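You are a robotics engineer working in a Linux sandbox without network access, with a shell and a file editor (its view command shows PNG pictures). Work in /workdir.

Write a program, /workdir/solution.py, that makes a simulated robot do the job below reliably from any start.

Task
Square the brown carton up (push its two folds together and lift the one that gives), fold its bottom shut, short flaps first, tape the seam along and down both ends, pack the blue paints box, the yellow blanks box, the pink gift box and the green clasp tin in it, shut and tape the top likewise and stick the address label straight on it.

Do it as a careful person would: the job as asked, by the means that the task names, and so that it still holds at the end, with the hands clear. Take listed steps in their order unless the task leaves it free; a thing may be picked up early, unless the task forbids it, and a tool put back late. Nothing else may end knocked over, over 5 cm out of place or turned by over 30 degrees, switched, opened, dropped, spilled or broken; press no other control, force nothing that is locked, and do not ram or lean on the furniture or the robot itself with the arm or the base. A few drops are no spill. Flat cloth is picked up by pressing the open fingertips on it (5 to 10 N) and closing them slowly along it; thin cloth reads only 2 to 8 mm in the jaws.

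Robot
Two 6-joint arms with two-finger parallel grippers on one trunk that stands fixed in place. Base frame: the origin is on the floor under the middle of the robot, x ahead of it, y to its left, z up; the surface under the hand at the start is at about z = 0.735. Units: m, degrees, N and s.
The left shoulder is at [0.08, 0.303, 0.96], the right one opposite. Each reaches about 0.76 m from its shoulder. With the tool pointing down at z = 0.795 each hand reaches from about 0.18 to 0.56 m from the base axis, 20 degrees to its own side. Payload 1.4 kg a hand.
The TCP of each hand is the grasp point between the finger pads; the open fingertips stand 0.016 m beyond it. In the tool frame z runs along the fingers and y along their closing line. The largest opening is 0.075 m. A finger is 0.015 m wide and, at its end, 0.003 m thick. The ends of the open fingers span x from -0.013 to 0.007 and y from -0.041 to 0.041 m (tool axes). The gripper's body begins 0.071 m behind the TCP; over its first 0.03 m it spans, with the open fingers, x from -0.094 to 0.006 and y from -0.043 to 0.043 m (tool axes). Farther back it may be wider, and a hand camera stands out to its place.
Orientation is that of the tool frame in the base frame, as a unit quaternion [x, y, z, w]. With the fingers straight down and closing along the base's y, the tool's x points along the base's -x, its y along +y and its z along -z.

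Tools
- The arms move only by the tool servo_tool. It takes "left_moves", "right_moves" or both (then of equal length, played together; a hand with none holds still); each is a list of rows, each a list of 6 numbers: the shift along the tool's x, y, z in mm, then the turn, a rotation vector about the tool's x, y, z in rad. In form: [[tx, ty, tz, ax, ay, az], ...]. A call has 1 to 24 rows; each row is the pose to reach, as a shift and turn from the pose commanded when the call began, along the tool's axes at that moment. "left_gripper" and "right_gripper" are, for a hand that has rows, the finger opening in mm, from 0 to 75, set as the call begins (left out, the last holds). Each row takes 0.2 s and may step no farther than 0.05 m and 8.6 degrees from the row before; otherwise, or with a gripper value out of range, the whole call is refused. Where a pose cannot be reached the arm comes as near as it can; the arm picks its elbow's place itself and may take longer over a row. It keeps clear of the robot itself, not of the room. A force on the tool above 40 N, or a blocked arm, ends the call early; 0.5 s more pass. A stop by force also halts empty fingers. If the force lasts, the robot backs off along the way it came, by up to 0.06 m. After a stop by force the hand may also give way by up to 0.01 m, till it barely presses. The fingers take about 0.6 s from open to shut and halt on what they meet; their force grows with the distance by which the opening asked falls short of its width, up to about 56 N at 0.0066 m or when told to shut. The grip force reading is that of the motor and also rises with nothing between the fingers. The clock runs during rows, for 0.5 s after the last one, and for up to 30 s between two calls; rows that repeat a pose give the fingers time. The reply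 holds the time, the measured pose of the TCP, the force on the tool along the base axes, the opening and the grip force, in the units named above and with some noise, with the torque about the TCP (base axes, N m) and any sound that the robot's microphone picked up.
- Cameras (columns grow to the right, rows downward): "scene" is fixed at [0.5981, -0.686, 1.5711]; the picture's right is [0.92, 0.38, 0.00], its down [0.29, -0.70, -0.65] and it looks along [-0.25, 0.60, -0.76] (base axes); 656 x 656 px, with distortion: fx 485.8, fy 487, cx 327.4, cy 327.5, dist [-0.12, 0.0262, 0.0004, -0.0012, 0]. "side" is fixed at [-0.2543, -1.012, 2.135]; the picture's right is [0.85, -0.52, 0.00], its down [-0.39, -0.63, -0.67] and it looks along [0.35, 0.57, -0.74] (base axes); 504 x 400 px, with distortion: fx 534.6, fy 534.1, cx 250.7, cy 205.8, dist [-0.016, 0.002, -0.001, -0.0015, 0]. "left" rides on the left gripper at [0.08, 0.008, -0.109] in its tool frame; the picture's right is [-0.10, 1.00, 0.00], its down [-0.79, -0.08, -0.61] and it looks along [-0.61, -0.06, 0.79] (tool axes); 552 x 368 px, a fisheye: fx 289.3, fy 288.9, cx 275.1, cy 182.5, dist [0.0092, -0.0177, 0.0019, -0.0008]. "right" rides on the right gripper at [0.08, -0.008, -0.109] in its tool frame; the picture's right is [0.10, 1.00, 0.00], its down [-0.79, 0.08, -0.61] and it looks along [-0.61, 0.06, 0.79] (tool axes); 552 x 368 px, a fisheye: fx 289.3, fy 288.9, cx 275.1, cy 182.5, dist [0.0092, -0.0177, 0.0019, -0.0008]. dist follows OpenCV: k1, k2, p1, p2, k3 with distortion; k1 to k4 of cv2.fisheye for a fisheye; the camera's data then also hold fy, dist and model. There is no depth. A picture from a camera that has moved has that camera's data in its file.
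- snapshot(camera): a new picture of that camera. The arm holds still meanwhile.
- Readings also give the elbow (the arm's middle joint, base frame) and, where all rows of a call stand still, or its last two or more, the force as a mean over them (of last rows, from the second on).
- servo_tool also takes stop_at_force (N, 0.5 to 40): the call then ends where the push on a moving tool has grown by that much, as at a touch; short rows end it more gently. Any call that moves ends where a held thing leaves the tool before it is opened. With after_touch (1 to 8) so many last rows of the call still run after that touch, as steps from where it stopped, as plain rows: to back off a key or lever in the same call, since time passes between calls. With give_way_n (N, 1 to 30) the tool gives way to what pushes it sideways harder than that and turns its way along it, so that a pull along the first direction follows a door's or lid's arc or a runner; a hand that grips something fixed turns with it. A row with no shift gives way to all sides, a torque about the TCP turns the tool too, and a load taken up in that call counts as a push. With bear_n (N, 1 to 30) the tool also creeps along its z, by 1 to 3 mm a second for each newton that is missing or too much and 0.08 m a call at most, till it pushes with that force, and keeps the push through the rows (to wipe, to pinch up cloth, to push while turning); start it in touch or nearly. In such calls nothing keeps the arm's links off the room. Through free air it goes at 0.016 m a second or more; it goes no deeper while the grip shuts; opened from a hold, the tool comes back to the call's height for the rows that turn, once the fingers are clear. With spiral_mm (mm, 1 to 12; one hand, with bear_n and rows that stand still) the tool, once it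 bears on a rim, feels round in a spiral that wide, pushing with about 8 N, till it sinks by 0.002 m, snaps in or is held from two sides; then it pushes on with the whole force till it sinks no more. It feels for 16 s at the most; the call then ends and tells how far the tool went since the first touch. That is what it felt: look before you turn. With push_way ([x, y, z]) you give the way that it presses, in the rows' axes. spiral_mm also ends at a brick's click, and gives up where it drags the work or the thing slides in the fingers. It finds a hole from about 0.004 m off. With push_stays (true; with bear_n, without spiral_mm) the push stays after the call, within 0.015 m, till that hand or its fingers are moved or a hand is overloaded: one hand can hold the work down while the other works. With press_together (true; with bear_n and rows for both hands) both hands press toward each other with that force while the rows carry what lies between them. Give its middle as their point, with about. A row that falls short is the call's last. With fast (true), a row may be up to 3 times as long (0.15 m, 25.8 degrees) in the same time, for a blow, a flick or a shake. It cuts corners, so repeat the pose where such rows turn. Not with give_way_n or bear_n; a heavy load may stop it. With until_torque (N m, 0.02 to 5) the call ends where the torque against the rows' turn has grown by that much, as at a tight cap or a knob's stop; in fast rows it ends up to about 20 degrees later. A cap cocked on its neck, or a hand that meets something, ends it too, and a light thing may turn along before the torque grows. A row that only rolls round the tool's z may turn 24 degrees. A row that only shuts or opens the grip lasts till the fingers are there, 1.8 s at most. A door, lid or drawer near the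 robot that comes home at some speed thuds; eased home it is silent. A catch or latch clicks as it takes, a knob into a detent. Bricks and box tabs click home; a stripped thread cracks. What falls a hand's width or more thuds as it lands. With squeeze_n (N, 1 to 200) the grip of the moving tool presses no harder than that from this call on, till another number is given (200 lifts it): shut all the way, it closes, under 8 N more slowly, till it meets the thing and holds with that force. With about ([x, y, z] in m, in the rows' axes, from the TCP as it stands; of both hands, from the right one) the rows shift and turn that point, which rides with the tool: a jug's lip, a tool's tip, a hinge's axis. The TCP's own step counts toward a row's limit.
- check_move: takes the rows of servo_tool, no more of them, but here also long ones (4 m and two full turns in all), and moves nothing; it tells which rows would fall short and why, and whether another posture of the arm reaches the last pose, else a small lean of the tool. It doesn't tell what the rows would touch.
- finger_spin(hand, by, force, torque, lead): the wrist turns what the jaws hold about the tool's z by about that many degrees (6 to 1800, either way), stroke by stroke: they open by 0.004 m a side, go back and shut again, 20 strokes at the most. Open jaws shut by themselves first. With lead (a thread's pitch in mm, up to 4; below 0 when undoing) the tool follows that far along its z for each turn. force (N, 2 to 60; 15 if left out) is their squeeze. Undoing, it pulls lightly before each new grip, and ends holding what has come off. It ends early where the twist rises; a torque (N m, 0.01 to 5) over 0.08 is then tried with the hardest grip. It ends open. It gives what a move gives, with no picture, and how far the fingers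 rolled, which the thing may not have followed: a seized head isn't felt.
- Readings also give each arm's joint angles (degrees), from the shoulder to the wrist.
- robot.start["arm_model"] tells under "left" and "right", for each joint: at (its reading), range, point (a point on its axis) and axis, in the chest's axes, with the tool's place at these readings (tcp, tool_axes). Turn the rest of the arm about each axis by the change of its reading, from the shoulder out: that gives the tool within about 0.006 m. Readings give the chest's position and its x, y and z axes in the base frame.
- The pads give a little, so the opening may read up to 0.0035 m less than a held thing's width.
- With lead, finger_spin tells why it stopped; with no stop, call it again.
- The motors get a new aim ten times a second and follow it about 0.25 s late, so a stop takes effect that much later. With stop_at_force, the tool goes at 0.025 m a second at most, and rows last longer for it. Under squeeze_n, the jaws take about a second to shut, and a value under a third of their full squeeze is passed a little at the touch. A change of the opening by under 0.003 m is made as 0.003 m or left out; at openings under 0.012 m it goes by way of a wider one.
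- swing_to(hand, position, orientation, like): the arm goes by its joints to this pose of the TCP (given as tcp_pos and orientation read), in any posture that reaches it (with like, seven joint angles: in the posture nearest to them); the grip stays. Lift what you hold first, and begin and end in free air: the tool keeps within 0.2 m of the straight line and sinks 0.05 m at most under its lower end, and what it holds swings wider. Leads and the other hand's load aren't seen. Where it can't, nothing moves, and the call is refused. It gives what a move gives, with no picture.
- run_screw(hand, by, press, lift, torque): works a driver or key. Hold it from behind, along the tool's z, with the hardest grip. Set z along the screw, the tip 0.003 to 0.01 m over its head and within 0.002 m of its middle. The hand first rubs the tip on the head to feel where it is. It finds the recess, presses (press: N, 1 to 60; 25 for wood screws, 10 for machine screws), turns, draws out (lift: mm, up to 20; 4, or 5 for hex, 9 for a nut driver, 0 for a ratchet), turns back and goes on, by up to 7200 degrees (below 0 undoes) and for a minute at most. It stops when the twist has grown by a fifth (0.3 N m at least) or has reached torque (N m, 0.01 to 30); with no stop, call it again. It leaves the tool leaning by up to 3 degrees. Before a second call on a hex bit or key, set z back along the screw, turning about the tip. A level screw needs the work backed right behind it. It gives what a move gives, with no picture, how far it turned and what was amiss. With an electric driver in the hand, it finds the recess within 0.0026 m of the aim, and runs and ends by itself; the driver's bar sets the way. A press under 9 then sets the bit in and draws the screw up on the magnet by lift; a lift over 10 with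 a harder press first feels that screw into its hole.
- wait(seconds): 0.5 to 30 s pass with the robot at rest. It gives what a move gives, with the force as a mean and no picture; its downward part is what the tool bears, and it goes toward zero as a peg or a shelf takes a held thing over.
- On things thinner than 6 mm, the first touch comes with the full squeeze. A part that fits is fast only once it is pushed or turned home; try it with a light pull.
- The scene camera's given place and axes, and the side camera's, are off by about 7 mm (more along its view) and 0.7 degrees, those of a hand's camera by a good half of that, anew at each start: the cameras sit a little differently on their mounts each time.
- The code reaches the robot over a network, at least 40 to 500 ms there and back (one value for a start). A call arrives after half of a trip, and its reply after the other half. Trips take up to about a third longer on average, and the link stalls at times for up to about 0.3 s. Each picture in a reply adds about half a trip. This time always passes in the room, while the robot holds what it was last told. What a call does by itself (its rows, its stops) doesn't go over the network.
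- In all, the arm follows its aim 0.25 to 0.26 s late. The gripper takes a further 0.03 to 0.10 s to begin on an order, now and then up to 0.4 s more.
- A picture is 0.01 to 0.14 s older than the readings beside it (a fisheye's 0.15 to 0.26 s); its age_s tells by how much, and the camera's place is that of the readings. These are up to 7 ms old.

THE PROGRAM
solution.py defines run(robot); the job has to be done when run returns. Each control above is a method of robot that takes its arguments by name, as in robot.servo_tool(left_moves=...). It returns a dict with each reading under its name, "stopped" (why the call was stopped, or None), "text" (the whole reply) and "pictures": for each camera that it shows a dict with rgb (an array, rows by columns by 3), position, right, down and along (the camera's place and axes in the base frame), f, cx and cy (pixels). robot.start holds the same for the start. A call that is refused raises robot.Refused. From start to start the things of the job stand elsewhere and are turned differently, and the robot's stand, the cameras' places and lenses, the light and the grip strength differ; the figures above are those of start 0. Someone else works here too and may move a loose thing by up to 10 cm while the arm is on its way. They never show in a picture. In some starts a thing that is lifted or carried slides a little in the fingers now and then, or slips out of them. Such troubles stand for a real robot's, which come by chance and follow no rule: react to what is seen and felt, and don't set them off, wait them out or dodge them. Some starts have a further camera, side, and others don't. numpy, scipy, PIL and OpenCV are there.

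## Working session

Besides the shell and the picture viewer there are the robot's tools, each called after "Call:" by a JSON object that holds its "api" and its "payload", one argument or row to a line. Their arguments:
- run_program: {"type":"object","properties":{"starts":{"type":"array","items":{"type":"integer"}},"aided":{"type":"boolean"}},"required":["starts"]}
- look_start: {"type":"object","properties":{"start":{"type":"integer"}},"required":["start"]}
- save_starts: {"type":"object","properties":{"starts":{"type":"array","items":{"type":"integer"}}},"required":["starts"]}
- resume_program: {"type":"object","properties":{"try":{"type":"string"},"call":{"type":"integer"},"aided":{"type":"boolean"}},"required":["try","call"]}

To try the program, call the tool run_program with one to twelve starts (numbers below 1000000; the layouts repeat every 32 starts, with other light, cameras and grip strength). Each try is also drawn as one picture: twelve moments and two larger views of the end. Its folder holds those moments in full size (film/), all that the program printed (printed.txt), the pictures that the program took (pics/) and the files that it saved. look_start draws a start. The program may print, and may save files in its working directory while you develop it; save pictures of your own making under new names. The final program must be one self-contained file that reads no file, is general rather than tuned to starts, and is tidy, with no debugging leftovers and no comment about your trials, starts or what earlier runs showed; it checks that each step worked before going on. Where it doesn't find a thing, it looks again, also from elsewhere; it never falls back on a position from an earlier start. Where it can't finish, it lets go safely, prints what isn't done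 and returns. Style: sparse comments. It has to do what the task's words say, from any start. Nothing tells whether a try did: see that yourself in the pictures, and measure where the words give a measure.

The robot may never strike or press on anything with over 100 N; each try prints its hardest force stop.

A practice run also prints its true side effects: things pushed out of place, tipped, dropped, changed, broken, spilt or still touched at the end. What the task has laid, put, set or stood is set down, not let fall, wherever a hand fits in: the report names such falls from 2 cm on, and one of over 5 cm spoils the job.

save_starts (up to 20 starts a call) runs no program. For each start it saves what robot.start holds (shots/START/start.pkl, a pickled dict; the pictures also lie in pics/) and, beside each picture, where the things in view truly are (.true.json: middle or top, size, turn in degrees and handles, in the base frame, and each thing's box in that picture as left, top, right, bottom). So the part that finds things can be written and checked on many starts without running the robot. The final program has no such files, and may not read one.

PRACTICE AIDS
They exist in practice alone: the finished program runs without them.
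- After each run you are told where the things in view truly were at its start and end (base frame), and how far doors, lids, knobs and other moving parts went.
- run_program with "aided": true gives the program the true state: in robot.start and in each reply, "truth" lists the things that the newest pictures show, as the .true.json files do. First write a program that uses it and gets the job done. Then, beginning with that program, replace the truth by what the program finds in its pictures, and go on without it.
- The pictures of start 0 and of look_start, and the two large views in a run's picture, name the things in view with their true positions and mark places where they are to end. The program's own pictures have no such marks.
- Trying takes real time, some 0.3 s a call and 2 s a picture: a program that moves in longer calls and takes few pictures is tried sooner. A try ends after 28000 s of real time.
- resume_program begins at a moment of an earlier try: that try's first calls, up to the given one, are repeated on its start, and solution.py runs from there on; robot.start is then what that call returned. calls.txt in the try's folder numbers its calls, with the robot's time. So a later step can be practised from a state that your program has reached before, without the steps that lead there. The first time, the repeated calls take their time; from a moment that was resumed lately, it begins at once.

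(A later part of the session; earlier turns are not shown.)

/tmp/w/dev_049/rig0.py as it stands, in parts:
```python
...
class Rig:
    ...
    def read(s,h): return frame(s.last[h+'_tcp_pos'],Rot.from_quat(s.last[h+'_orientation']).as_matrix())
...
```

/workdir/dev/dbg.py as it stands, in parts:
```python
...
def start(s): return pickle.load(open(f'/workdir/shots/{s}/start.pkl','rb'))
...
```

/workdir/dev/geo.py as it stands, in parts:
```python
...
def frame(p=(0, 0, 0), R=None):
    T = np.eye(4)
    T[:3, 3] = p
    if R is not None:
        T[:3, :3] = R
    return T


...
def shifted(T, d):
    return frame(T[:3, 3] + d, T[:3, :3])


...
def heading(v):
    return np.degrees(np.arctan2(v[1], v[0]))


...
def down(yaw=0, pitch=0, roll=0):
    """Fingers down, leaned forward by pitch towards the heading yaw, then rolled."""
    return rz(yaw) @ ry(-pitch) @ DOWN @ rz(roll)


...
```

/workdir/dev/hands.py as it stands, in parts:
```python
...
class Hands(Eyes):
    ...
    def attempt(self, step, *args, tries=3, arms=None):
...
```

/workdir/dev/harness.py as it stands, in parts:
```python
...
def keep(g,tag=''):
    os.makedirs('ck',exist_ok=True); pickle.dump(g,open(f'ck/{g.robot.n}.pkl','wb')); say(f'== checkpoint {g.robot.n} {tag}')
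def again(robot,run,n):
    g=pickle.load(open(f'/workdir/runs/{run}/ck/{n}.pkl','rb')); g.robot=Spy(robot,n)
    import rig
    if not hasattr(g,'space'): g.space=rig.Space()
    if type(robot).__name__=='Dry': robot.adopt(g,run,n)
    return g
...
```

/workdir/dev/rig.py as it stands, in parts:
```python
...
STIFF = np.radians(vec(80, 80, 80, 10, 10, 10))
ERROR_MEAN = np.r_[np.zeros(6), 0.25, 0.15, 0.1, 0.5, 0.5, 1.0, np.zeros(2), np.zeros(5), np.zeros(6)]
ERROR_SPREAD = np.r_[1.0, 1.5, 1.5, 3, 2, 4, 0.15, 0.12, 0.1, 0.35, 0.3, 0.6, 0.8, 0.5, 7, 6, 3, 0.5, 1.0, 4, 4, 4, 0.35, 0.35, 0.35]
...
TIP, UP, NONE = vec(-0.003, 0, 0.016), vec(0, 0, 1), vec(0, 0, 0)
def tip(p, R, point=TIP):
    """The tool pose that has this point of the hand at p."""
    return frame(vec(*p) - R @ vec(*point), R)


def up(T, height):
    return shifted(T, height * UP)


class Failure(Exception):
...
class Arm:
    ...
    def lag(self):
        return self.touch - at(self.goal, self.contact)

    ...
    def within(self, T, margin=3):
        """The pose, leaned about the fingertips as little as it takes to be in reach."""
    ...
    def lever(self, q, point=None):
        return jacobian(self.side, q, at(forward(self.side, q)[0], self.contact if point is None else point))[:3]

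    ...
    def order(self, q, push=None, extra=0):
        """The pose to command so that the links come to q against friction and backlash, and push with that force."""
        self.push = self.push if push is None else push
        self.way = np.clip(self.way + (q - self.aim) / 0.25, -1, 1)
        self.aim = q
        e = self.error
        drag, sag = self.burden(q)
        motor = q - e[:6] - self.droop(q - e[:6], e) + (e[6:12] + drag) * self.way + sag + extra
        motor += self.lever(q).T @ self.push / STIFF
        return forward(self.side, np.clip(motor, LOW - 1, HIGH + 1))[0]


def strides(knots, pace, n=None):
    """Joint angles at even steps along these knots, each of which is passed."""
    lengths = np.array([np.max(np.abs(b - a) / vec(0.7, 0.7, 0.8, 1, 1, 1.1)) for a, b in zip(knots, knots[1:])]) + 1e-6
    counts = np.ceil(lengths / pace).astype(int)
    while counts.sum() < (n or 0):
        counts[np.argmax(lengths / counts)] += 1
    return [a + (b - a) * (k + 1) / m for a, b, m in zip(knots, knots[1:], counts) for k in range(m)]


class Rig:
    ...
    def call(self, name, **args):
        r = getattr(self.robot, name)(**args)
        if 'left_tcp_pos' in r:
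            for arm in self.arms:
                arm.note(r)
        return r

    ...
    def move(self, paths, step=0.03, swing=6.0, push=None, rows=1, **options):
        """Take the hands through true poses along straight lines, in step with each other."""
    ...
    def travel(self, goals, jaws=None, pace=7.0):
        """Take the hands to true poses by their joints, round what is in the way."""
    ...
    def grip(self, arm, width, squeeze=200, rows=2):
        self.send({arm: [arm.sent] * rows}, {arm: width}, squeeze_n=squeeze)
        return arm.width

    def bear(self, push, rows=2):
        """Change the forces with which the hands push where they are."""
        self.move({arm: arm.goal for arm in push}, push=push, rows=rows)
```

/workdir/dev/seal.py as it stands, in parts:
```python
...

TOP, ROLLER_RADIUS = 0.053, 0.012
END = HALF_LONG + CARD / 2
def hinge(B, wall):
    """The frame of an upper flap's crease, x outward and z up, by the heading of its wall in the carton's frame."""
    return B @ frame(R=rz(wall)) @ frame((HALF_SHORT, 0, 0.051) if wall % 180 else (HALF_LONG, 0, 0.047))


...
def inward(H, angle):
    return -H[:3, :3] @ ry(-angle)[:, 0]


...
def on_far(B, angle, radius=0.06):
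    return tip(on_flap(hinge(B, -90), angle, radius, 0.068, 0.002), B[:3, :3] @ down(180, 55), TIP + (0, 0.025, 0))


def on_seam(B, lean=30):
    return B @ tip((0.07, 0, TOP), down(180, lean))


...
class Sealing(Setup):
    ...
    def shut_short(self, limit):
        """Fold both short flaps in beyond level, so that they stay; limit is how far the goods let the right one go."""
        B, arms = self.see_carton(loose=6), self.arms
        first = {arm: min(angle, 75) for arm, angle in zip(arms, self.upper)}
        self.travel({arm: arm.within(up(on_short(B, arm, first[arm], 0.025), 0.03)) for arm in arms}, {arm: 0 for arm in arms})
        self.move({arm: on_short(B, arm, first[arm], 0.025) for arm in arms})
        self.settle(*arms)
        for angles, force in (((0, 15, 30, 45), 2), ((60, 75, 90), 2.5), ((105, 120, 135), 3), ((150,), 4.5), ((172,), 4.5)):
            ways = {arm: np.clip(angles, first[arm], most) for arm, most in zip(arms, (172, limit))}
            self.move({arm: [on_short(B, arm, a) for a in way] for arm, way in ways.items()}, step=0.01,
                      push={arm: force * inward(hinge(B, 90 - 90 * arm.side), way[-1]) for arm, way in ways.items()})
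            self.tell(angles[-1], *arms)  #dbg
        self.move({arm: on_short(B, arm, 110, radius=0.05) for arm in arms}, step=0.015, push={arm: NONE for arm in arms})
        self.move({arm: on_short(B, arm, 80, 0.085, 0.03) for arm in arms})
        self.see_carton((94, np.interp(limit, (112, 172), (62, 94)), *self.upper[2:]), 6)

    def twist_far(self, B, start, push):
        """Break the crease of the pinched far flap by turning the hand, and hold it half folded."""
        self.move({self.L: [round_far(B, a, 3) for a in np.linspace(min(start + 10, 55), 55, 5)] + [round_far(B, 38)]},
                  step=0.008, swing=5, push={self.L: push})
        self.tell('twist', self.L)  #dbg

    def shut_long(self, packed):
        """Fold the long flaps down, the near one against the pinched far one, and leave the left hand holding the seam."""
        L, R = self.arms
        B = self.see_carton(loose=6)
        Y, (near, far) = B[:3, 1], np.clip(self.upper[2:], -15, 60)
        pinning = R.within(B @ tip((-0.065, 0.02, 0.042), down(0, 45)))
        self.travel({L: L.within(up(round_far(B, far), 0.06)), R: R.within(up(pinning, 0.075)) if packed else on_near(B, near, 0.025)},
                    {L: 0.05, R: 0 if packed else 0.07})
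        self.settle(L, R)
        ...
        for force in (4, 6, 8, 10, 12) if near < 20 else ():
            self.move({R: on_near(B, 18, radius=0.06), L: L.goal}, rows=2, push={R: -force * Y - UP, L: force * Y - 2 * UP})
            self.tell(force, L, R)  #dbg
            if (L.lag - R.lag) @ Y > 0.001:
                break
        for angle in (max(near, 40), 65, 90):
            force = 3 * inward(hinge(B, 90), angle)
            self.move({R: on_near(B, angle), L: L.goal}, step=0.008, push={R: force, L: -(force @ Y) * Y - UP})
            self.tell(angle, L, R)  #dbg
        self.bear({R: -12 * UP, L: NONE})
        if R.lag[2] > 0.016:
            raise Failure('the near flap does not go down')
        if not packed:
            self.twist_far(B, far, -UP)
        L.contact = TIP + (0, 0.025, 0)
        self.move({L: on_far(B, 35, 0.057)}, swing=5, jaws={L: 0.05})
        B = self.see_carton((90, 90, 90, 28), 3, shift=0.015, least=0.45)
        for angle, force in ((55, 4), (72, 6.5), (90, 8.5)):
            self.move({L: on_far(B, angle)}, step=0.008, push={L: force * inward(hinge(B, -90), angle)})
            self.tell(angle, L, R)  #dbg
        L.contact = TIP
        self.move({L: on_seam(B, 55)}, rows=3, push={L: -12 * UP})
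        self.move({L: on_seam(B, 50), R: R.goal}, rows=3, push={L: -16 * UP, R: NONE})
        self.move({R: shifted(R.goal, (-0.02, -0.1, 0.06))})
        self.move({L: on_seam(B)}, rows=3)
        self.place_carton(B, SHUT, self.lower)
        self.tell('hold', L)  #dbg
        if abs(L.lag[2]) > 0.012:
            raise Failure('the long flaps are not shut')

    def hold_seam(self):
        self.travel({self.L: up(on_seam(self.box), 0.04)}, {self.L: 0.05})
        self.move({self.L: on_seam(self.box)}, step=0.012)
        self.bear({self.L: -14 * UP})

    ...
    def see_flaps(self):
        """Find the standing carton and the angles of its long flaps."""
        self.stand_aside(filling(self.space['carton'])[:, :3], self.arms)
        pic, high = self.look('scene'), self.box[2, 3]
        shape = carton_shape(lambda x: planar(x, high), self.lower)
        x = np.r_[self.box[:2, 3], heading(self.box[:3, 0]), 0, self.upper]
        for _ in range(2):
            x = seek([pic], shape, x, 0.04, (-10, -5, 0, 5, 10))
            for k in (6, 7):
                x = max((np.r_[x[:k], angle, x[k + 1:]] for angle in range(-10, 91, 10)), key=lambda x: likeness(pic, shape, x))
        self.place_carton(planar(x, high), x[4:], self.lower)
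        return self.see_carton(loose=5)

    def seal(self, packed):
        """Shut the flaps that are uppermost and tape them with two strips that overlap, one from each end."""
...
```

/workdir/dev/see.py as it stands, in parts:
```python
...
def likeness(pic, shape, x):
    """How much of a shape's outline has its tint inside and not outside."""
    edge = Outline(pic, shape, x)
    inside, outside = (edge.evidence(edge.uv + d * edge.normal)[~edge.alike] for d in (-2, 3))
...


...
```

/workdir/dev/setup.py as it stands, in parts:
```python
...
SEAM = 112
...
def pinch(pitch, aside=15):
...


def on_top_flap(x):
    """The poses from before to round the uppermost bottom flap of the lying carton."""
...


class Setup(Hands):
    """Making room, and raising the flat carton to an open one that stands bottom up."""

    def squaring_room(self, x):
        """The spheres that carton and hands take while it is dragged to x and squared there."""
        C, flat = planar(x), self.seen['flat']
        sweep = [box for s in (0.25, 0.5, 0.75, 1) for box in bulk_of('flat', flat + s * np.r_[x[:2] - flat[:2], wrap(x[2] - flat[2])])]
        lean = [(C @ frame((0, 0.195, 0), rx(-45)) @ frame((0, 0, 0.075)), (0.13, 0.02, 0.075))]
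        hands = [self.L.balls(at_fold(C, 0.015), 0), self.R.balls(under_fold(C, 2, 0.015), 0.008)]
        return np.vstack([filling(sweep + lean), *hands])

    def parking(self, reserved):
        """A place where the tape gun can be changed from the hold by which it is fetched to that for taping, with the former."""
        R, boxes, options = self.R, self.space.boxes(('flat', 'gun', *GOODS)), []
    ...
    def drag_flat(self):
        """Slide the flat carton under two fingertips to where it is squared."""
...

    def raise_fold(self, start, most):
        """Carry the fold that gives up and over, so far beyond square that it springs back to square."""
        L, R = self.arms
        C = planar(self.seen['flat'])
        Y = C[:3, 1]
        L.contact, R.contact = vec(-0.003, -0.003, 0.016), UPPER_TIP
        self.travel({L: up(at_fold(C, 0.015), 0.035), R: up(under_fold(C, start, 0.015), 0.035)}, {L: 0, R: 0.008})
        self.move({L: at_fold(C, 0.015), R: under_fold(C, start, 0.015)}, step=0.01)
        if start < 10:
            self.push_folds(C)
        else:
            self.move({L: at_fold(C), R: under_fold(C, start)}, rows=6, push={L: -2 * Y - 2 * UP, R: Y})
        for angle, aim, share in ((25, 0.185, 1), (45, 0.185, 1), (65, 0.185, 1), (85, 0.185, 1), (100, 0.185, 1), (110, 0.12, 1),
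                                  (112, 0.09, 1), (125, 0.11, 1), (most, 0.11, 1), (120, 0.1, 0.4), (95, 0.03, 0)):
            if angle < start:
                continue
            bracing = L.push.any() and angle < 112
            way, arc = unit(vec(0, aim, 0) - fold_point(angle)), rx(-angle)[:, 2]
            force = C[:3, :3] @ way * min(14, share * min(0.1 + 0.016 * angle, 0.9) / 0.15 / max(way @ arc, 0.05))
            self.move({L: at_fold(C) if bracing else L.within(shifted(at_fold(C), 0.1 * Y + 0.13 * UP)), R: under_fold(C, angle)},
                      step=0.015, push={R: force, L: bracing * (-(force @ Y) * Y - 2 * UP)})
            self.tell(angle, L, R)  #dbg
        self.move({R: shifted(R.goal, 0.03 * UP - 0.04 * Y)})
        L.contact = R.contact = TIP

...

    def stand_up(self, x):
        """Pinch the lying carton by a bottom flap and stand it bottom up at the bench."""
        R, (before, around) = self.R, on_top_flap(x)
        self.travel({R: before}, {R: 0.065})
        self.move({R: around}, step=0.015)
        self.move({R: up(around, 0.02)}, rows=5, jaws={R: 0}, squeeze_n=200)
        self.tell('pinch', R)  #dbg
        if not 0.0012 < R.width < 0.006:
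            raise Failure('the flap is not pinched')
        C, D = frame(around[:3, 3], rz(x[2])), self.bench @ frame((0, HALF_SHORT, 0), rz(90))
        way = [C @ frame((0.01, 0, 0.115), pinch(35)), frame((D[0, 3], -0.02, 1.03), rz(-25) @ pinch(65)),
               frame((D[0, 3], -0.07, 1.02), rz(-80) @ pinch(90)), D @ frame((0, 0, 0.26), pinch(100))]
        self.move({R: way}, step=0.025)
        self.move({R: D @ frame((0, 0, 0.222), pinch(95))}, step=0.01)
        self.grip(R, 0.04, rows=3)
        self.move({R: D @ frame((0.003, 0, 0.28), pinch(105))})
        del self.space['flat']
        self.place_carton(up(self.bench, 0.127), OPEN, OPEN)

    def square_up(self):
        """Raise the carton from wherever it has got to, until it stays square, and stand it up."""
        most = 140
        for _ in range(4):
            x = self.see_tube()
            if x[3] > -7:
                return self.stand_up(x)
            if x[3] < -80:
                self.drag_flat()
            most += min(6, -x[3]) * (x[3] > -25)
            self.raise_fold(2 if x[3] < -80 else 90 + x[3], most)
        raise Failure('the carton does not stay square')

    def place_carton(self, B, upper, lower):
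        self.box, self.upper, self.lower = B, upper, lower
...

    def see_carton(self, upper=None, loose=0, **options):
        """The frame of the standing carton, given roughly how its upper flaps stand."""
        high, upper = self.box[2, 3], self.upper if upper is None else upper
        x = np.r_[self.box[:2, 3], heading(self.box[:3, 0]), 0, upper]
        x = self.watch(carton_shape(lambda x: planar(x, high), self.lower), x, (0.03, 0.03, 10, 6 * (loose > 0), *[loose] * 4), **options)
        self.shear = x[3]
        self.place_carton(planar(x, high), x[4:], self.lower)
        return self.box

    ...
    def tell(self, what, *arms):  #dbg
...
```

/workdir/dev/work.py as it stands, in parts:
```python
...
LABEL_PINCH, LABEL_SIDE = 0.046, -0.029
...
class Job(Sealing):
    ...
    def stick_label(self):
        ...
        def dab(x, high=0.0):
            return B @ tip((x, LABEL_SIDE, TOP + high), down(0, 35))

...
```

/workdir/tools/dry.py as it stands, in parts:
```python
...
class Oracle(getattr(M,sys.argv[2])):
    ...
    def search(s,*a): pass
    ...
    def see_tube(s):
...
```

```bash
cd /workdir; cp -r dev old/dev4; cat > /tmp/ed.py <<'E'
import re,sys
def sub(path,old,new,count=1):
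    p='/workdir/dev/'+path; s=open(p).read()
    assert s.count(old)>=1, (path,old)
    assert count!=1 or s.count(old)==1, ('many',path,old)
    open(p,'w').write(s.replace(old,new))
def redef(path,name,new):
    """replace a method (4-space indent) or function by name"""
    p='/workdir/dev/'+path; s=open(p).read()
    ind='    ' if re.search(r'^    def %s\('%name,s,re.M) else ''
    m=re.search(r'^%sdef %s\(.*?(?=^\n+(?:%s(?:def |@)|class |def |[A-Z#])|\Z)'%(ind,name,ind),s,re.M|re.S)
    assert m,name
    open(p,'w').write(s[:m.start()]+new.strip('\n')+'\n'+s[m.end():])
E
cp /tmp/ed.py tools/ed.py; cat > /tmp/e1.py <<'E'
exec(open('/workdir/tools/ed.py').read())
sub('rig.py',"""        motor += self.lever(q).T @ self.push / STIFF
""","""        give = self.lever(q).T @ self.push / STIFF
        motor += give * min(1, MOST_GIVE / (np.linalg.norm(self.lever(q, NONE) @ np.radians(give)) + 1e-9))
""")
sub('rig.py',"ERROR_MEAN = np.r_","MOST_GIVE = 0.092\nERROR_MEAN = np.r_")
redef('rig.py','strides','''
def strides(knots, pace, n=None):
    """Joint angles at even steps along these knots, with a rest at each so that no corner is cut."""
    lengths = np.array([np.max(np.abs(b - a) / vec(0.7, 0.7, 0.8, 1, 1, 1.1)) for a, b in zip(knots, knots[1:])]) + 1e-6
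    counts = np.ceil(lengths / pace).astype(int)
    while counts.sum() + len(counts) - 1 < (n or 0):
        counts[np.argmax(lengths / counts)] += 1
    return [a + (b - a) * k / m for a, b, m in zip(knots, knots[1:], counts) for k in range(m + 1)][1:]
''')
redef('setup.py','stand_up','''
    def stand_up(self, x):
        """Pinch the lying carton by a bottom flap and stand it bottom up at the bench."""
        R, (before, around) = self.R, on_top_flap(x)
        self.travel({R: up(before, 0.06)}, {R: 0.065})
        self.move({R: before}, step=0.015)
        self.move({R: around}, step=0.015)
        self.move({R: up(around, 0.02)}, rows=5, jaws={R: 0}, squeeze_n=200)
        self.tell('pinch', R)  #dbg
        if not 0.0012 < R.width < 0.006:
            self.move({R: [around, before, up(before, 0.06)]}, step=0.015, jaws={R: 0.065})
            raise Failure('the flap is not pinched')
        C, D = frame(around[:3, 3], rz(x[2])), self.bench @ frame((0, HALF_SHORT, 0), rz(90))
        way = [C @ frame((0.01, 0, 0.115), pinch(35)), frame((D[0, 3], -0.02, 1.03), rz(-25) @ pinch(65)),
               frame((D[0, 3], -0.07, 1.02), rz(-80) @ pinch(90)), D @ frame((0, 0, 0.26), pinch(100))]
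        self.move({R: way}, step=0.025)
        self.move({R: D @ frame((0, 0, 0.222), pinch(95))}, step=0.01)
        self.grip(R, 0.04, rows=3)
        del self.space['flat']
        self.place_carton(up(self.bench, 0.127), OPEN, OPEN)
        self.move({R: R.within(D @ frame((0.003, 0, 0.28), pinch(105)), 0)})
''')
redef('setup.py','square_up','''
    def square_up(self):
        """Raise the carton from wherever it has got to, until it stays square, and stand it up."""
        for _ in range(4):
            if 'flat' not in self.space:
                return
            x = self.see_tube()
            if x[3] > -7:
                return self.stand_up(x)
            if x[3] < -80:
                self.drag_flat()
            self.raise_fold(2 if x[3] < -80 else 90 + x[3])
        raise Failure('the carton does not stay square')
''')
sub('setup.py','def raise_fold(self, start, most):','def raise_fold(self, start):')
sub('setup.py','(125, 0.11, 1), (most, 0.11, 1), (120','(125, 0.11, 1), (136, 0.11, 1), (120')
sub('setup.py',"""            self.tell(angle, L, R)  #dbg
        self.move({R: shifted(R.goal, 0.03""","""            if angle > 130:
                self.call('wait', seconds=4)
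            self.tell(angle, L, R)  #dbg
        self.move({R: shifted(R.goal, 0.03""")
sub('setup.py',"heading(self.box[:3, 0]), 0, upper]","heading(self.box[:3, 0]), self.shear, upper]")
sub('setup.py',"(0.03, 0.03, 10, 6 * (loose > 0), *[loose] * 4), **options)","\n                       (0.03, 0.03, 10, 1.5 + abs(self.shear) / 2, *[loose] * 4), **options)")
sub('setup.py',"self.lower), x, \n","self.lower), x,\n")
sub('setup.py','''stands bottom up."""

    def squaring_room''','''stands bottom up."""

    shear = 8

    def squaring_room''')
sub('seal.py',"""        self.see_carton((94, np.interp""","""        self.shear = np.clip(self.shear, -2, 2)
        self.see_carton((94, np.interp""")
sub('seal.py',"heading(self.box[:3, 0]), 0, self.upper]","heading(self.box[:3, 0]), self.shear, self.upper]")
old=open('/workdir/dev/seal.py').read()
a=old.index("        self.bear({R: -12 * UP, L: NONE})"); b=old.index("        self.place_carton(B, SHUT, self.lower)")
open('/workdir/dev/seal.py','w').write(old[:a]+'''        self.move({R: shifted(R.goal, R.lag * (1, 1, 0)), L: L.goal}, rows=2, push={R: -12 * UP, L: NONE})
        if R.lag[2] > 0.016:
            raise Failure('the near flap does not go down')
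        if not packed:
            self.twist_far(B, far, -UP)
        B = self.press_far(B)
        self.move({L: on_seam(B, 55)}, rows=3, push={L: -10 * UP}, jaws={L: SEAM_SPAN})
        self.move({L: L.goal, R: R.goal}, rows=3, push={L: -13 * UP, R: NONE})
        self.move({R: shifted(R.goal, (-0.02, -0.1, 0.06))})
        self.move({L: on_seam(B)}, rows=3, push={L: -16 * UP})
'''+old[b:])
sub('seal.py','''    def shut_long(self, packed):''','''    def press_far(self, B):
        """Press the half folded far flap down with one finger, while the right hand keeps the carton from sliding."""
        L, R = self.arms
        L.contact = TIP + (0, 0.025, 0)
        for _ in range(3):
            self.move({L: on_far(B, 30, 0.057), R: R.goal}, swing=5, push={L: NONE, R: -12 * UP}, jaws={L: 0.05})
            B = self.see_carton((90, 90, 90, 28), 3, shift=0.015, least=0.45)
            for angle, force in ((42, 3), (57, 4.5), (73, 6.5), (90, 8)):
                force *= inward(hinge(B, -90), min(angle + 12, 90))
                self.move({L: on_far(B, angle), R: R.goal}, step=0.006, push={L: force, R: force * (-1, -1, 0) - 12 * UP})
                self.tell(angle, L, R)  #dbg
            if L.lag[2] < 0.009:
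                L.contact = TIP
                return B
        raise Failure('the far flap does not go down')

    def shut_long(self, packed):''')
sub('seal.py',"TOP, ROLLER_RADIUS = 0.053, 0.012","TOP, ROLLER_RADIUS, SEAM_SPAN = 0.053, 0.012, 0.042")
sub('seal.py',"0.04)}, {self.L: 0.05})","0.04)}, {self.L: SEAM_SPAN})")
sub('work.py',"return B @ tip((x, LABEL_SIDE, TOP + high), down(0, 35))","return R.within(B @ tip((x, LABEL_SIDE, TOP + high), down(0, 35)))")
E
python3 /tmp/e1.py && cat > solution.py <<'E'
import sys; sys.path.insert(0,'/workdir/dev')
from work import *; from harness import *
@guarded
def run(robot):
    g=again(robot,'061_start58',191); g.robot.peeking=1; g.shear=2
    g.attempt(g.tape_end,0.055,False,tries=1); keep(g,'strip')
    g.attempt(g.set_straight, SEAM - 180)
    g.place_carton(g.box @ frame(R=rz(180)), SHUT, g.lower); keep(g,'round')
    g.attempt(g.tape_end, -0.02,tries=1); keep(g,'sealed')
E
python3 tools/dry.py work Job "$(cat /tmp/all.txt)" 26 4 5
```

```text
26 829s/9s take:l:fixed=1 peel_label:l:fixed=-2 
4 813s/10s peel_label:l:fixed=-2 stick_label:r:room=-1 
5 861s/9s stand_up:r:trunk=-20 peel_label:l:fixed=-2 
```

Call:
{"api": "resume_program", "payload": {
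  "try": "061_start58",
  "call": 191,
  "aided": true
}}

```text
start 58: the program ran to its end; ended at 301 s after 14 calls; force stops 0; side effects: none; picture: runs/062_start58/film.png
truly, at the start (base frame, m): blue paints box middle [0.368, 0.474, 0.754], turned -3.0 degrees; brown carton inside top [0.384, 0.145, 0.813], turned -100.0 degrees; yellow blanks box middle [0.394, 0.348, 0.752], turned 116.0 degrees; pink gift box middle [0.612, 0.247, 0.749], turned -141.0 degrees; green clasp tin middle [0.389, -0.404, 0.752], turned 13.0 degrees; address label middle [0.556, 0.392, 0.81], turned -94.0 degrees; brown carton back bottom flap middle [0.314, 0.005, 0.746], turned to 0.0 degrees (shut 90.0, open 0.0); brown carton left bottom flap middle [0.351, 0.187, 0.743], turned to 0.0 degrees (shut 90.0, open 0.0); brown carton front bottom flap middle [0.341, 0.153, 0.737], turned to 0.0 degrees (shut 90.0, open 0.0); brown carton back wall middle [0.402, -0.01, 0.746], turned to 178.0 degrees (shut 90.0, open 0.0); brown carton right wall middle [0.396, -0.045, 0.739], turned to 2.0 degrees (shut 90.0, open 0.0); brown carton left wall middle [0.434, 0.172, 0.743], turned to 2.0 degrees (shut 90.0, open 0.0); brown carton back top flap middle [0.489, -0.026, 0.746], turned to 0.0 degrees (shut 90.0, open 0.0); brown carton right top flap middle [0.479, -0.059, 0.739], turned to -0.0 degrees (shut 90.0, open 0.0); brown carton left top flap middle [0.518, 0.157, 0.743], turned to 0.0 degrees (shut 90.0, open 0.0); brown carton front top flap middle [0.516, 0.122, 0.737], turned to 0.0 degrees (shut 90.0, open 0.0)
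truly, at the end (base frame, m): brown carton middle [0.489, 0.025, 0.861], turned 119.0 degrees; blue paints box middle [0.368, 0.474, 0.754], turned -3.0 degrees; brown carton inside top [0.422, -0.013, 0.906], turned 119.0 degrees; yellow blanks box middle [0.394, 0.348, 0.752], turned 116.0 degrees; pink gift box middle [0.494, 0.292, 0.749], turned -144.0 degrees; green clasp tin middle [0.439, -0.398, 0.752], turned 10.0 degrees; address label middle [0.556, 0.392, 0.81], turned -94.0 degrees; brown carton right bottom flap middle [0.383, 0.054, 0.906], turned to 92.8 degrees (shut 90.0, open 0.0); brown carton back bottom flap middle [0.349, -0.047, 0.95], turned to -5.6 degrees (shut 90.0, open 0.0); brown carton right wall middle [0.365, 0.088, 0.861], turned to 87.4 degrees (shut 90.0, open 0.0); brown carton front bottom flap middle [0.49, 0.025, 0.95], turned to -1.4 degrees (shut 90.0, open 0.0); brown carton back wall middle [0.352, -0.045, 0.861], turned to 92.6 degrees (shut 90.0, open 0.0); brown carton left bottom flap middle [0.458, -0.073, 0.907], turned to 92.6 degrees (shut 90.0, open 0.0); brown carton right top flap middle [0.366, 0.088, 0.777], turned to 0.0 degrees (shut 90.0, open 0.0); brown carton left wall middle [0.475, -0.107, 0.861], turned to 87.4 degrees (shut 90.0, open 0.0); brown carton front top flap middle [0.488, 0.025, 0.773], turned to 0.8 degrees (shut 90.0, open 0.0)
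truly, parts that move: brown carton back bottom flap turns from 90 (shut) to 0 (open) degrees: 0 at the start, -15 to 0 on the way, -5.6 at the end; brown carton left bottom flap turns from 90 (shut) to 0 (open) degrees: 0 at the start, 0 to 172 on the way, 92.6 at the end; brown carton front bottom flap turns from 90 (shut) to 0 (open) degrees: 0 at the start, -1.7 to 0.4 on the way, -1.4 at the end; brown carton back wall turns from 90 (shut) to 0 (open) degrees: 178 at the start, 45 to 178 on the way, 92.6 at the end; brown carton right wall turns from 90 (shut) to 0 (open) degrees: 2 at the start, 2 to 135 on the way, 87.4 at the end; brown carton left wall turns from 90 (shut) to 0 (open) degrees: 2 at the start, 2 to 135 on the way, 87.4 at the end; brown carton back top flap turns from 90 (shut) to 0 (open) degrees: 0 at the start, 0 to 1.1 on the way, 1.1 at the end; brown carton right top flap turns from 90 (shut) to 0 (open) degrees: -0 at the start, -0 to -0 on the way, 0 at the end
EXC e 27, in attempt
    raise Failure(str(trouble))
rig.Failure: the far flap is not pinched
```

```bash
cd /workdir; head -12 runs/062_start58/log.txt | cut -c1-250; cat runs/062_start58/trace.txt | cut -c1-200; sed -n '/^19[5-9] /p' runs/061_start58/trace.txt | cut -c1-200; ls runs/062_start58/film
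```

```text
193 carton [ 0.436 -0.009] [114.   2.  90.  93.  -6.  88.] 0.80/144 shown 0.99 | C[0.504, 0.021, 0.861] y115 t90 bbfk=-5.1 bwk=91.9 lbf=92.7 lw=88.1 rbf=92.7 rw=88.1
194 carton [ 0.436 -0.01 ] [114.   2.  91.  93.  -5.  88.] 0.76/138 shown 0.99 | C[0.504, 0.021, 0.861] y115 t90 bbfk=-5.1 bwk=91.9 lbf=92.7 lw=88.1 rbf=92.7 rw=88.1
200 pinch l lag [ 0. -0. -4.] P [-1.  1.  1.] r lag [-1. -1.  0.] P [ 2.  1. -1.] C[0.489, 0.025, 0.861] y119 t90 bbfk=-5.6 bwk=92.6 lbf=92.6 lw=87.4 rbf=92.8 rw=87.4
!! tape_end (0.055,) the far flap is not pinched
Traceback (most recent call last):
  File "/workdir/dev/hands.py", line 22, in attempt
    return step(*args)
  File "/workdir/dev/seal.py", line 251, in tape_end
    self.shut_long(packed)
    ~~~~~~~~~~~~~~^^^^^^^^
  File "/workdir/dev/seal.py", line 150, in shut_long
    raise Failure('the far flap is not pinched')
196 196 travel/send/send l 13 ok q [-37.  -5. 142. -29.   2.  64.] dq [ 0.5  0.6 -0.5  0.9 -0.2 -0.4] push [0. 0. 0.] P [-4.8  1.8  2.6] F [-0.7  0.   2.6] w 0.0502
196 196 travel/send/send r 13 ok q [ 51. -21. 151. -18. -25.  11.] dq [-0.1 -0.5  0.1  1.1  0.5 -0.3] push [0. 0. 0.] P [ 2.4  1.5 -0.9] F [ 0.4 -0.7  2.1] w 0.0702
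195 196 tape_end/shut_long/travel l 26 ok q [-37.  -5. 142. -29.   2.  64.] dq [ 0.5  0.6 -0.5  0.9 -0.2 -0.4] push [0. 0. 0.] P [-4.8  1.8  2.6] F [-0.7  0.   2.6] w 0.0502
195 196 tape_end/shut_long/travel r 26 ok q [ 51. -21. 151. -18. -25.  11.] dq [-0.1 -0.5  0.1  1.1  0.5 -0.3] push [0. 0. 0.] P [ 2.4  1.5 -0.9] F [ 0.4 -0.7  2.1] w 0.0702
197 197 tape_end/shut_long/settle l 1 ok q [-37.  -5. 142. -29.   2.  64.] dq [ 0.4  0.6 -0.5 -0.1 -0.1  0.1] push [0. 0. 0.] P [-5.3  2.2  2.1] F [0.7 0.1 2. ] w 0.0502
197 197 tape_end/shut_long/settle r 1 ok q [ 51. -21. 151. -18. -25.  11.] dq [-0.  -0.4  0.1  0.2  0.  -0.1] push [0. 0. 0.] P [ 1.9  1.2 -1.1] F [ 0.8 -0.5  2.3] w 0.0702
198 198 tape_end/shut_long/settle l 2 ok q [-37.  -5. 142. -29.   2.  64.] dq [-0.1  0.5 -0.1 -0.3 -0.1  0. ] push [0. 0. 0.] P [-4.6  2.1  1.7] F [ 4.4 -1.4  0.8] w 0.0502
199 199 tape_end/shut_long/move l 5 ok q [-37.   6. 148. -47.   2.  64.] dq [-0.2  0.7 -0.2 -0.1  0.6 -0. ] push [0. 0. 0.] P [-1.7  1.1  1. ] F [1.6 0.6 2.6] w 0.0502
199 199 tape_end/shut_long/move r 5 ok q [ 51. -21. 151. -18. -25.  11.] dq [ 0.1 -0.4  0.1  0.1  0.  -0.1] push [-0. -0. -0.] P [ 2.3  1.3 -1.3] F [ 0.5 -1.5  2.7] w 0.0702
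200 200 tape_end/shut_long/grip l 3 ok q [-37.   6. 148. -47.   2.  64.] dq [-0.2  0.7 -0.1 -0.1  0.6  0.1] push [0. 0. 0.] P [-1.3  0.9  0.8] F [1.1 1.1 1.4] w 0.0
202 202 attempt/withdraw/move l 3 ok q [-37.   6. 148. -47.   2.  64.] dq [-0.2  0.7 -0.1 -0.1  0.6  0.1] push [0. 0. 0.] P [-1.3  0.9  0.8] F [ 0.8 -0.3  2. ] w 0.0299
203 203 attempt/withdraw/move l 4 ok q [-37. -12. 152. -33.   2.  64.] dq [ 0.1 -0.1  0.1 -1.5  0.2  0.4] push [0. 0. 0.] P [-1.   0.2 -0.5] F [ 3.6 -1.6  0. ] w 0.0299
204 204 attempt/withdraw/move r 3 ok q [ 51. -21. 151. -18. -25.  11.] dq [ 0.1 -0.4  0.2  0.1  0.  -0.1] push [0. 0. 0.] P [ 2.3  1.3 -1.3] F [ 0.8 -1.1  2.1] w 0.0751
205 205 attempt/withdraw/move r 4 ok q [ 57. -34. 147.   1. -30.  13.] dq [-0.6 -0.4 -0.1 -1.   0.8 -0.2] push [0. 0. 0.] P [-1.  -0.2 -0.6] F [ 1.4 -1.9 -1.5] w 0.0751
195 195 tape_end/shut_long/travel l 19 ok q [-15.  14.  90.  34. -40.  35.] dq [-0.   0.4 -0.3  0.7  0.5 -0.6] push [0. 0. 0.] P [ 0.2 -0.2  0.5] F [-4.9  1.1 -1.5] w 0.0502
195 195 tape_end/shut_long/travel r 19 ok q [ 51. -21. 151. -18. -25.  11.] dq [-0.7 -0.6 -0.   1.2  1.1 -0.5] push [0. 0. 0.] P [0.1 0.8 0. ] F [ 0.5 -0.2  2.9] w 0.0702
196 196 tape_end/shut_long/settle l 1 ok q [-15.  14.  90.  34. -40.  35.] dq [-0.   0.5 -0.3  0.3  0.1 -0.2] push [0. 0. 0.] P [-0.1  0.1  0.4] F [-5.5  0.5 -1.4] w 0.0502
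196 196 tape_end/shut_long/settle r 1 ok q [ 51. -21. 151. -18. -25.  11.] dq [-0.5 -0.6 -0.   0.4  0.4 -0.1] push [0. 0. 0.] P [ 0.5  1.  -0.6] F [ 1.2 -0.3  2.4] w 0.0702
197 197 tape_end/shut_long/move l 5 ok q [-15.  16. 102.  21. -40.  35.] dq [-0.1  0.1  0.3  0.5  0.1 -0. ] push [0. 0. 0.] P [0.2 0.2 0.6] F [0.3 0.8 1.7] w 0.0502
197 197 tape_end/shut_long/move r 5 ok q [ 51. -21. 151. -18. -25.  11.] dq [-0.5 -0.6  0.1  0.4  0.4 -0. ] push [-0. -0. -0.] P [ 0.5  1.  -0.6] F [0.9 0.2 3. ] w 0.0702
198 198 tape_end/shut_long/grip l 3 ok q [-15.  16. 102.  21. -40.  35.] dq [-0.1  0.1  0.4 -0.4  0.1  0.1] push [0. 0. 0.] P [-0.5  0.6  0.7] F [0.1 1.1 3.8] w 0.0026
00_0s.png
01_19s.png
02_47s.png
03_69s.png
04_97s.png
05_116s.png
06_150s.png
07_175s.png
08_219s.png
09_260s.png
10_283s.png
11_301s.png
```

```bash
cd /workdir; cat > /tmp/e1.py <<'E'
exec(open('/workdir/tools/ed.py').read())
sub('seal.py',"""                x = max((np.r_[x[:k], angle, x[k + 1:]] for angle in range(-10, 91, 10)), key=lambda x: likeness(pic, shape, x))""",
"""                angles = np.arange(-10, 61, 10) + 30 * (self.upper[k - 4] > 80)
                x = max((np.r_[x[:k], angle, x[k + 1:]] for angle in angles), key=lambda x: likeness(pic, shape, x))""")
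sub('seal.py','"""Find the standing carton and the angles of its long flaps."""','"""Find the standing carton and how far its long flaps have sprung back."""')
E
python3 /tmp/e1.py
```

```text
(no output)
```

Call:
{"api": "resume_program", "payload": {
  "try": "061_start58",
  "call": 191,
  "aided": true
}}

```text
start 58: the program ran to its end; ended at 917 s after 713 calls; force stops 0; side effects: none; picture: runs/063_start58/film.png
truly, at the start (base frame, m): blue paints box middle [0.368, 0.474, 0.754], turned -3.0 degrees; brown carton inside top [0.384, 0.145, 0.813], turned -100.0 degrees; yellow blanks box middle [0.394, 0.348, 0.752], turned 116.0 degrees; pink gift box middle [0.612, 0.247, 0.749], turned -141.0 degrees; green clasp tin middle [0.389, -0.404, 0.752], turned 13.0 degrees; address label middle [0.556, 0.392, 0.81], turned -94.0 degrees; brown carton back bottom flap middle [0.314, 0.005, 0.746], turned to 0.0 degrees (shut 90.0, open 0.0); brown carton left bottom flap middle [0.351, 0.187, 0.743], turned to 0.0 degrees (shut 90.0, open 0.0); brown carton front bottom flap middle [0.341, 0.153, 0.737], turned to 0.0 degrees (shut 90.0, open 0.0); brown carton back wall middle [0.402, -0.01, 0.746], turned to 178.0 degrees (shut 90.0, open 0.0); brown carton right wall middle [0.396, -0.045, 0.739], turned to 2.0 degrees (shut 90.0, open 0.0); brown carton left wall middle [0.434, 0.172, 0.743], turned to 2.0 degrees (shut 90.0, open 0.0); brown carton back top flap middle [0.489, -0.026, 0.746], turned to 0.0 degrees (shut 90.0, open 0.0); brown carton right top flap middle [0.479, -0.059, 0.739], turned to -0.0 degrees (shut 90.0, open 0.0); brown carton left top flap middle [0.518, 0.157, 0.743], turned to 0.0 degrees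 (shut 90.0, open 0.0); brown carton front top flap middle [0.516, 0.122, 0.737], turned to 0.0 degrees (shut 90.0, open 0.0)
truly, at the end (base frame, m): brown carton middle [0.38, -0.058, 0.861], turned -43.0 degrees; blue paints box middle [0.368, 0.474, 0.754], turned -3.0 degrees; brown carton inside top [0.432, -0.003, 0.906], turned -43.0 degrees; yellow blanks box middle [0.394, 0.348, 0.752], turned 116.0 degrees; pink gift box middle [0.494, 0.292, 0.749], turned -144.0 degrees; green clasp tin middle [0.439, -0.398, 0.752], turned 10.0 degrees; address label middle [0.556, 0.392, 0.81], turned -94.0 degrees; brown carton left bottom flap middle [0.379, 0.048, 0.907], turned to 92.6 degrees (shut 90.0, open 0.0); brown carton front bottom flap middle [0.406, -0.031, 0.912], turned to 90.4 degrees (shut 90.0, open 0.0); brown carton left wall middle [0.351, 0.074, 0.861], turned to 89.6 degrees (shut 90.0, open 0.0); brown carton back bottom flap middle [0.459, 0.025, 0.912], turned to 90.4 degrees (shut 90.0, open 0.0); brown carton right bottom flap middle [0.487, -0.053, 0.907], turned to 92.6 degrees (shut 90.0, open 0.0); brown carton back wall middle [0.486, 0.053, 0.861], turned to 90.4 degrees (shut 90.0, open 0.0); brown carton left top flap middle [0.352, 0.073, 0.777], turned to 0.9 degrees (shut 90.0, open 0.0); brown carton front top flap middle [0.38, -0.058, 0.773], turned to 1.1 degrees (shut 90.0, open 0.0); brown carton right wall middle [0.514, -0.079, 0.861], turned to 89.6 degrees (shut 90.0, open 0.0)
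truly, parts that move: brown carton back bottom flap turns from 90 (shut) to 0 (open) degrees: 0 at the start, -5.1 to 90.6 on the way, 90.4 at the end; brown carton left bottom flap turns from 90 (shut) to 0 (open) degrees: 0 at the start, 0 to 94.5 on the way, 92.6 at the end; brown carton front bottom flap turns from 90 (shut) to 0 (open) degrees: 0 at the start, -1.4 to 90.6 on the way, 90.4 at the end; brown carton back wall turns from 90 (shut) to 0 (open) degrees: 178 at the start, 90.4 to 178 on the way, 90.4 at the end; brown carton right wall turns from 90 (shut) to 0 (open) degrees: 2 at the start, 2 to 89.6 on the way, 89.6 at the end; brown carton left wall turns from 90 (shut) to 0 (open) degrees: 2 at the start, 2 to 89.6 on the way, 89.6 at the end; brown carton back top flap turns from 90 (shut) to 0 (open) degrees: 0 at the start, 0 to 8.2 on the way, 0.4 at the end; brown carton right top flap turns from 90 (shut) to 0 (open) degrees: -0 at the start, -0 to -0 on the way, 0 at the end
EXC (value)
                ~~~~~~~~~^^^^^^^
RecursionError: maximum recursion depth exceeded
```

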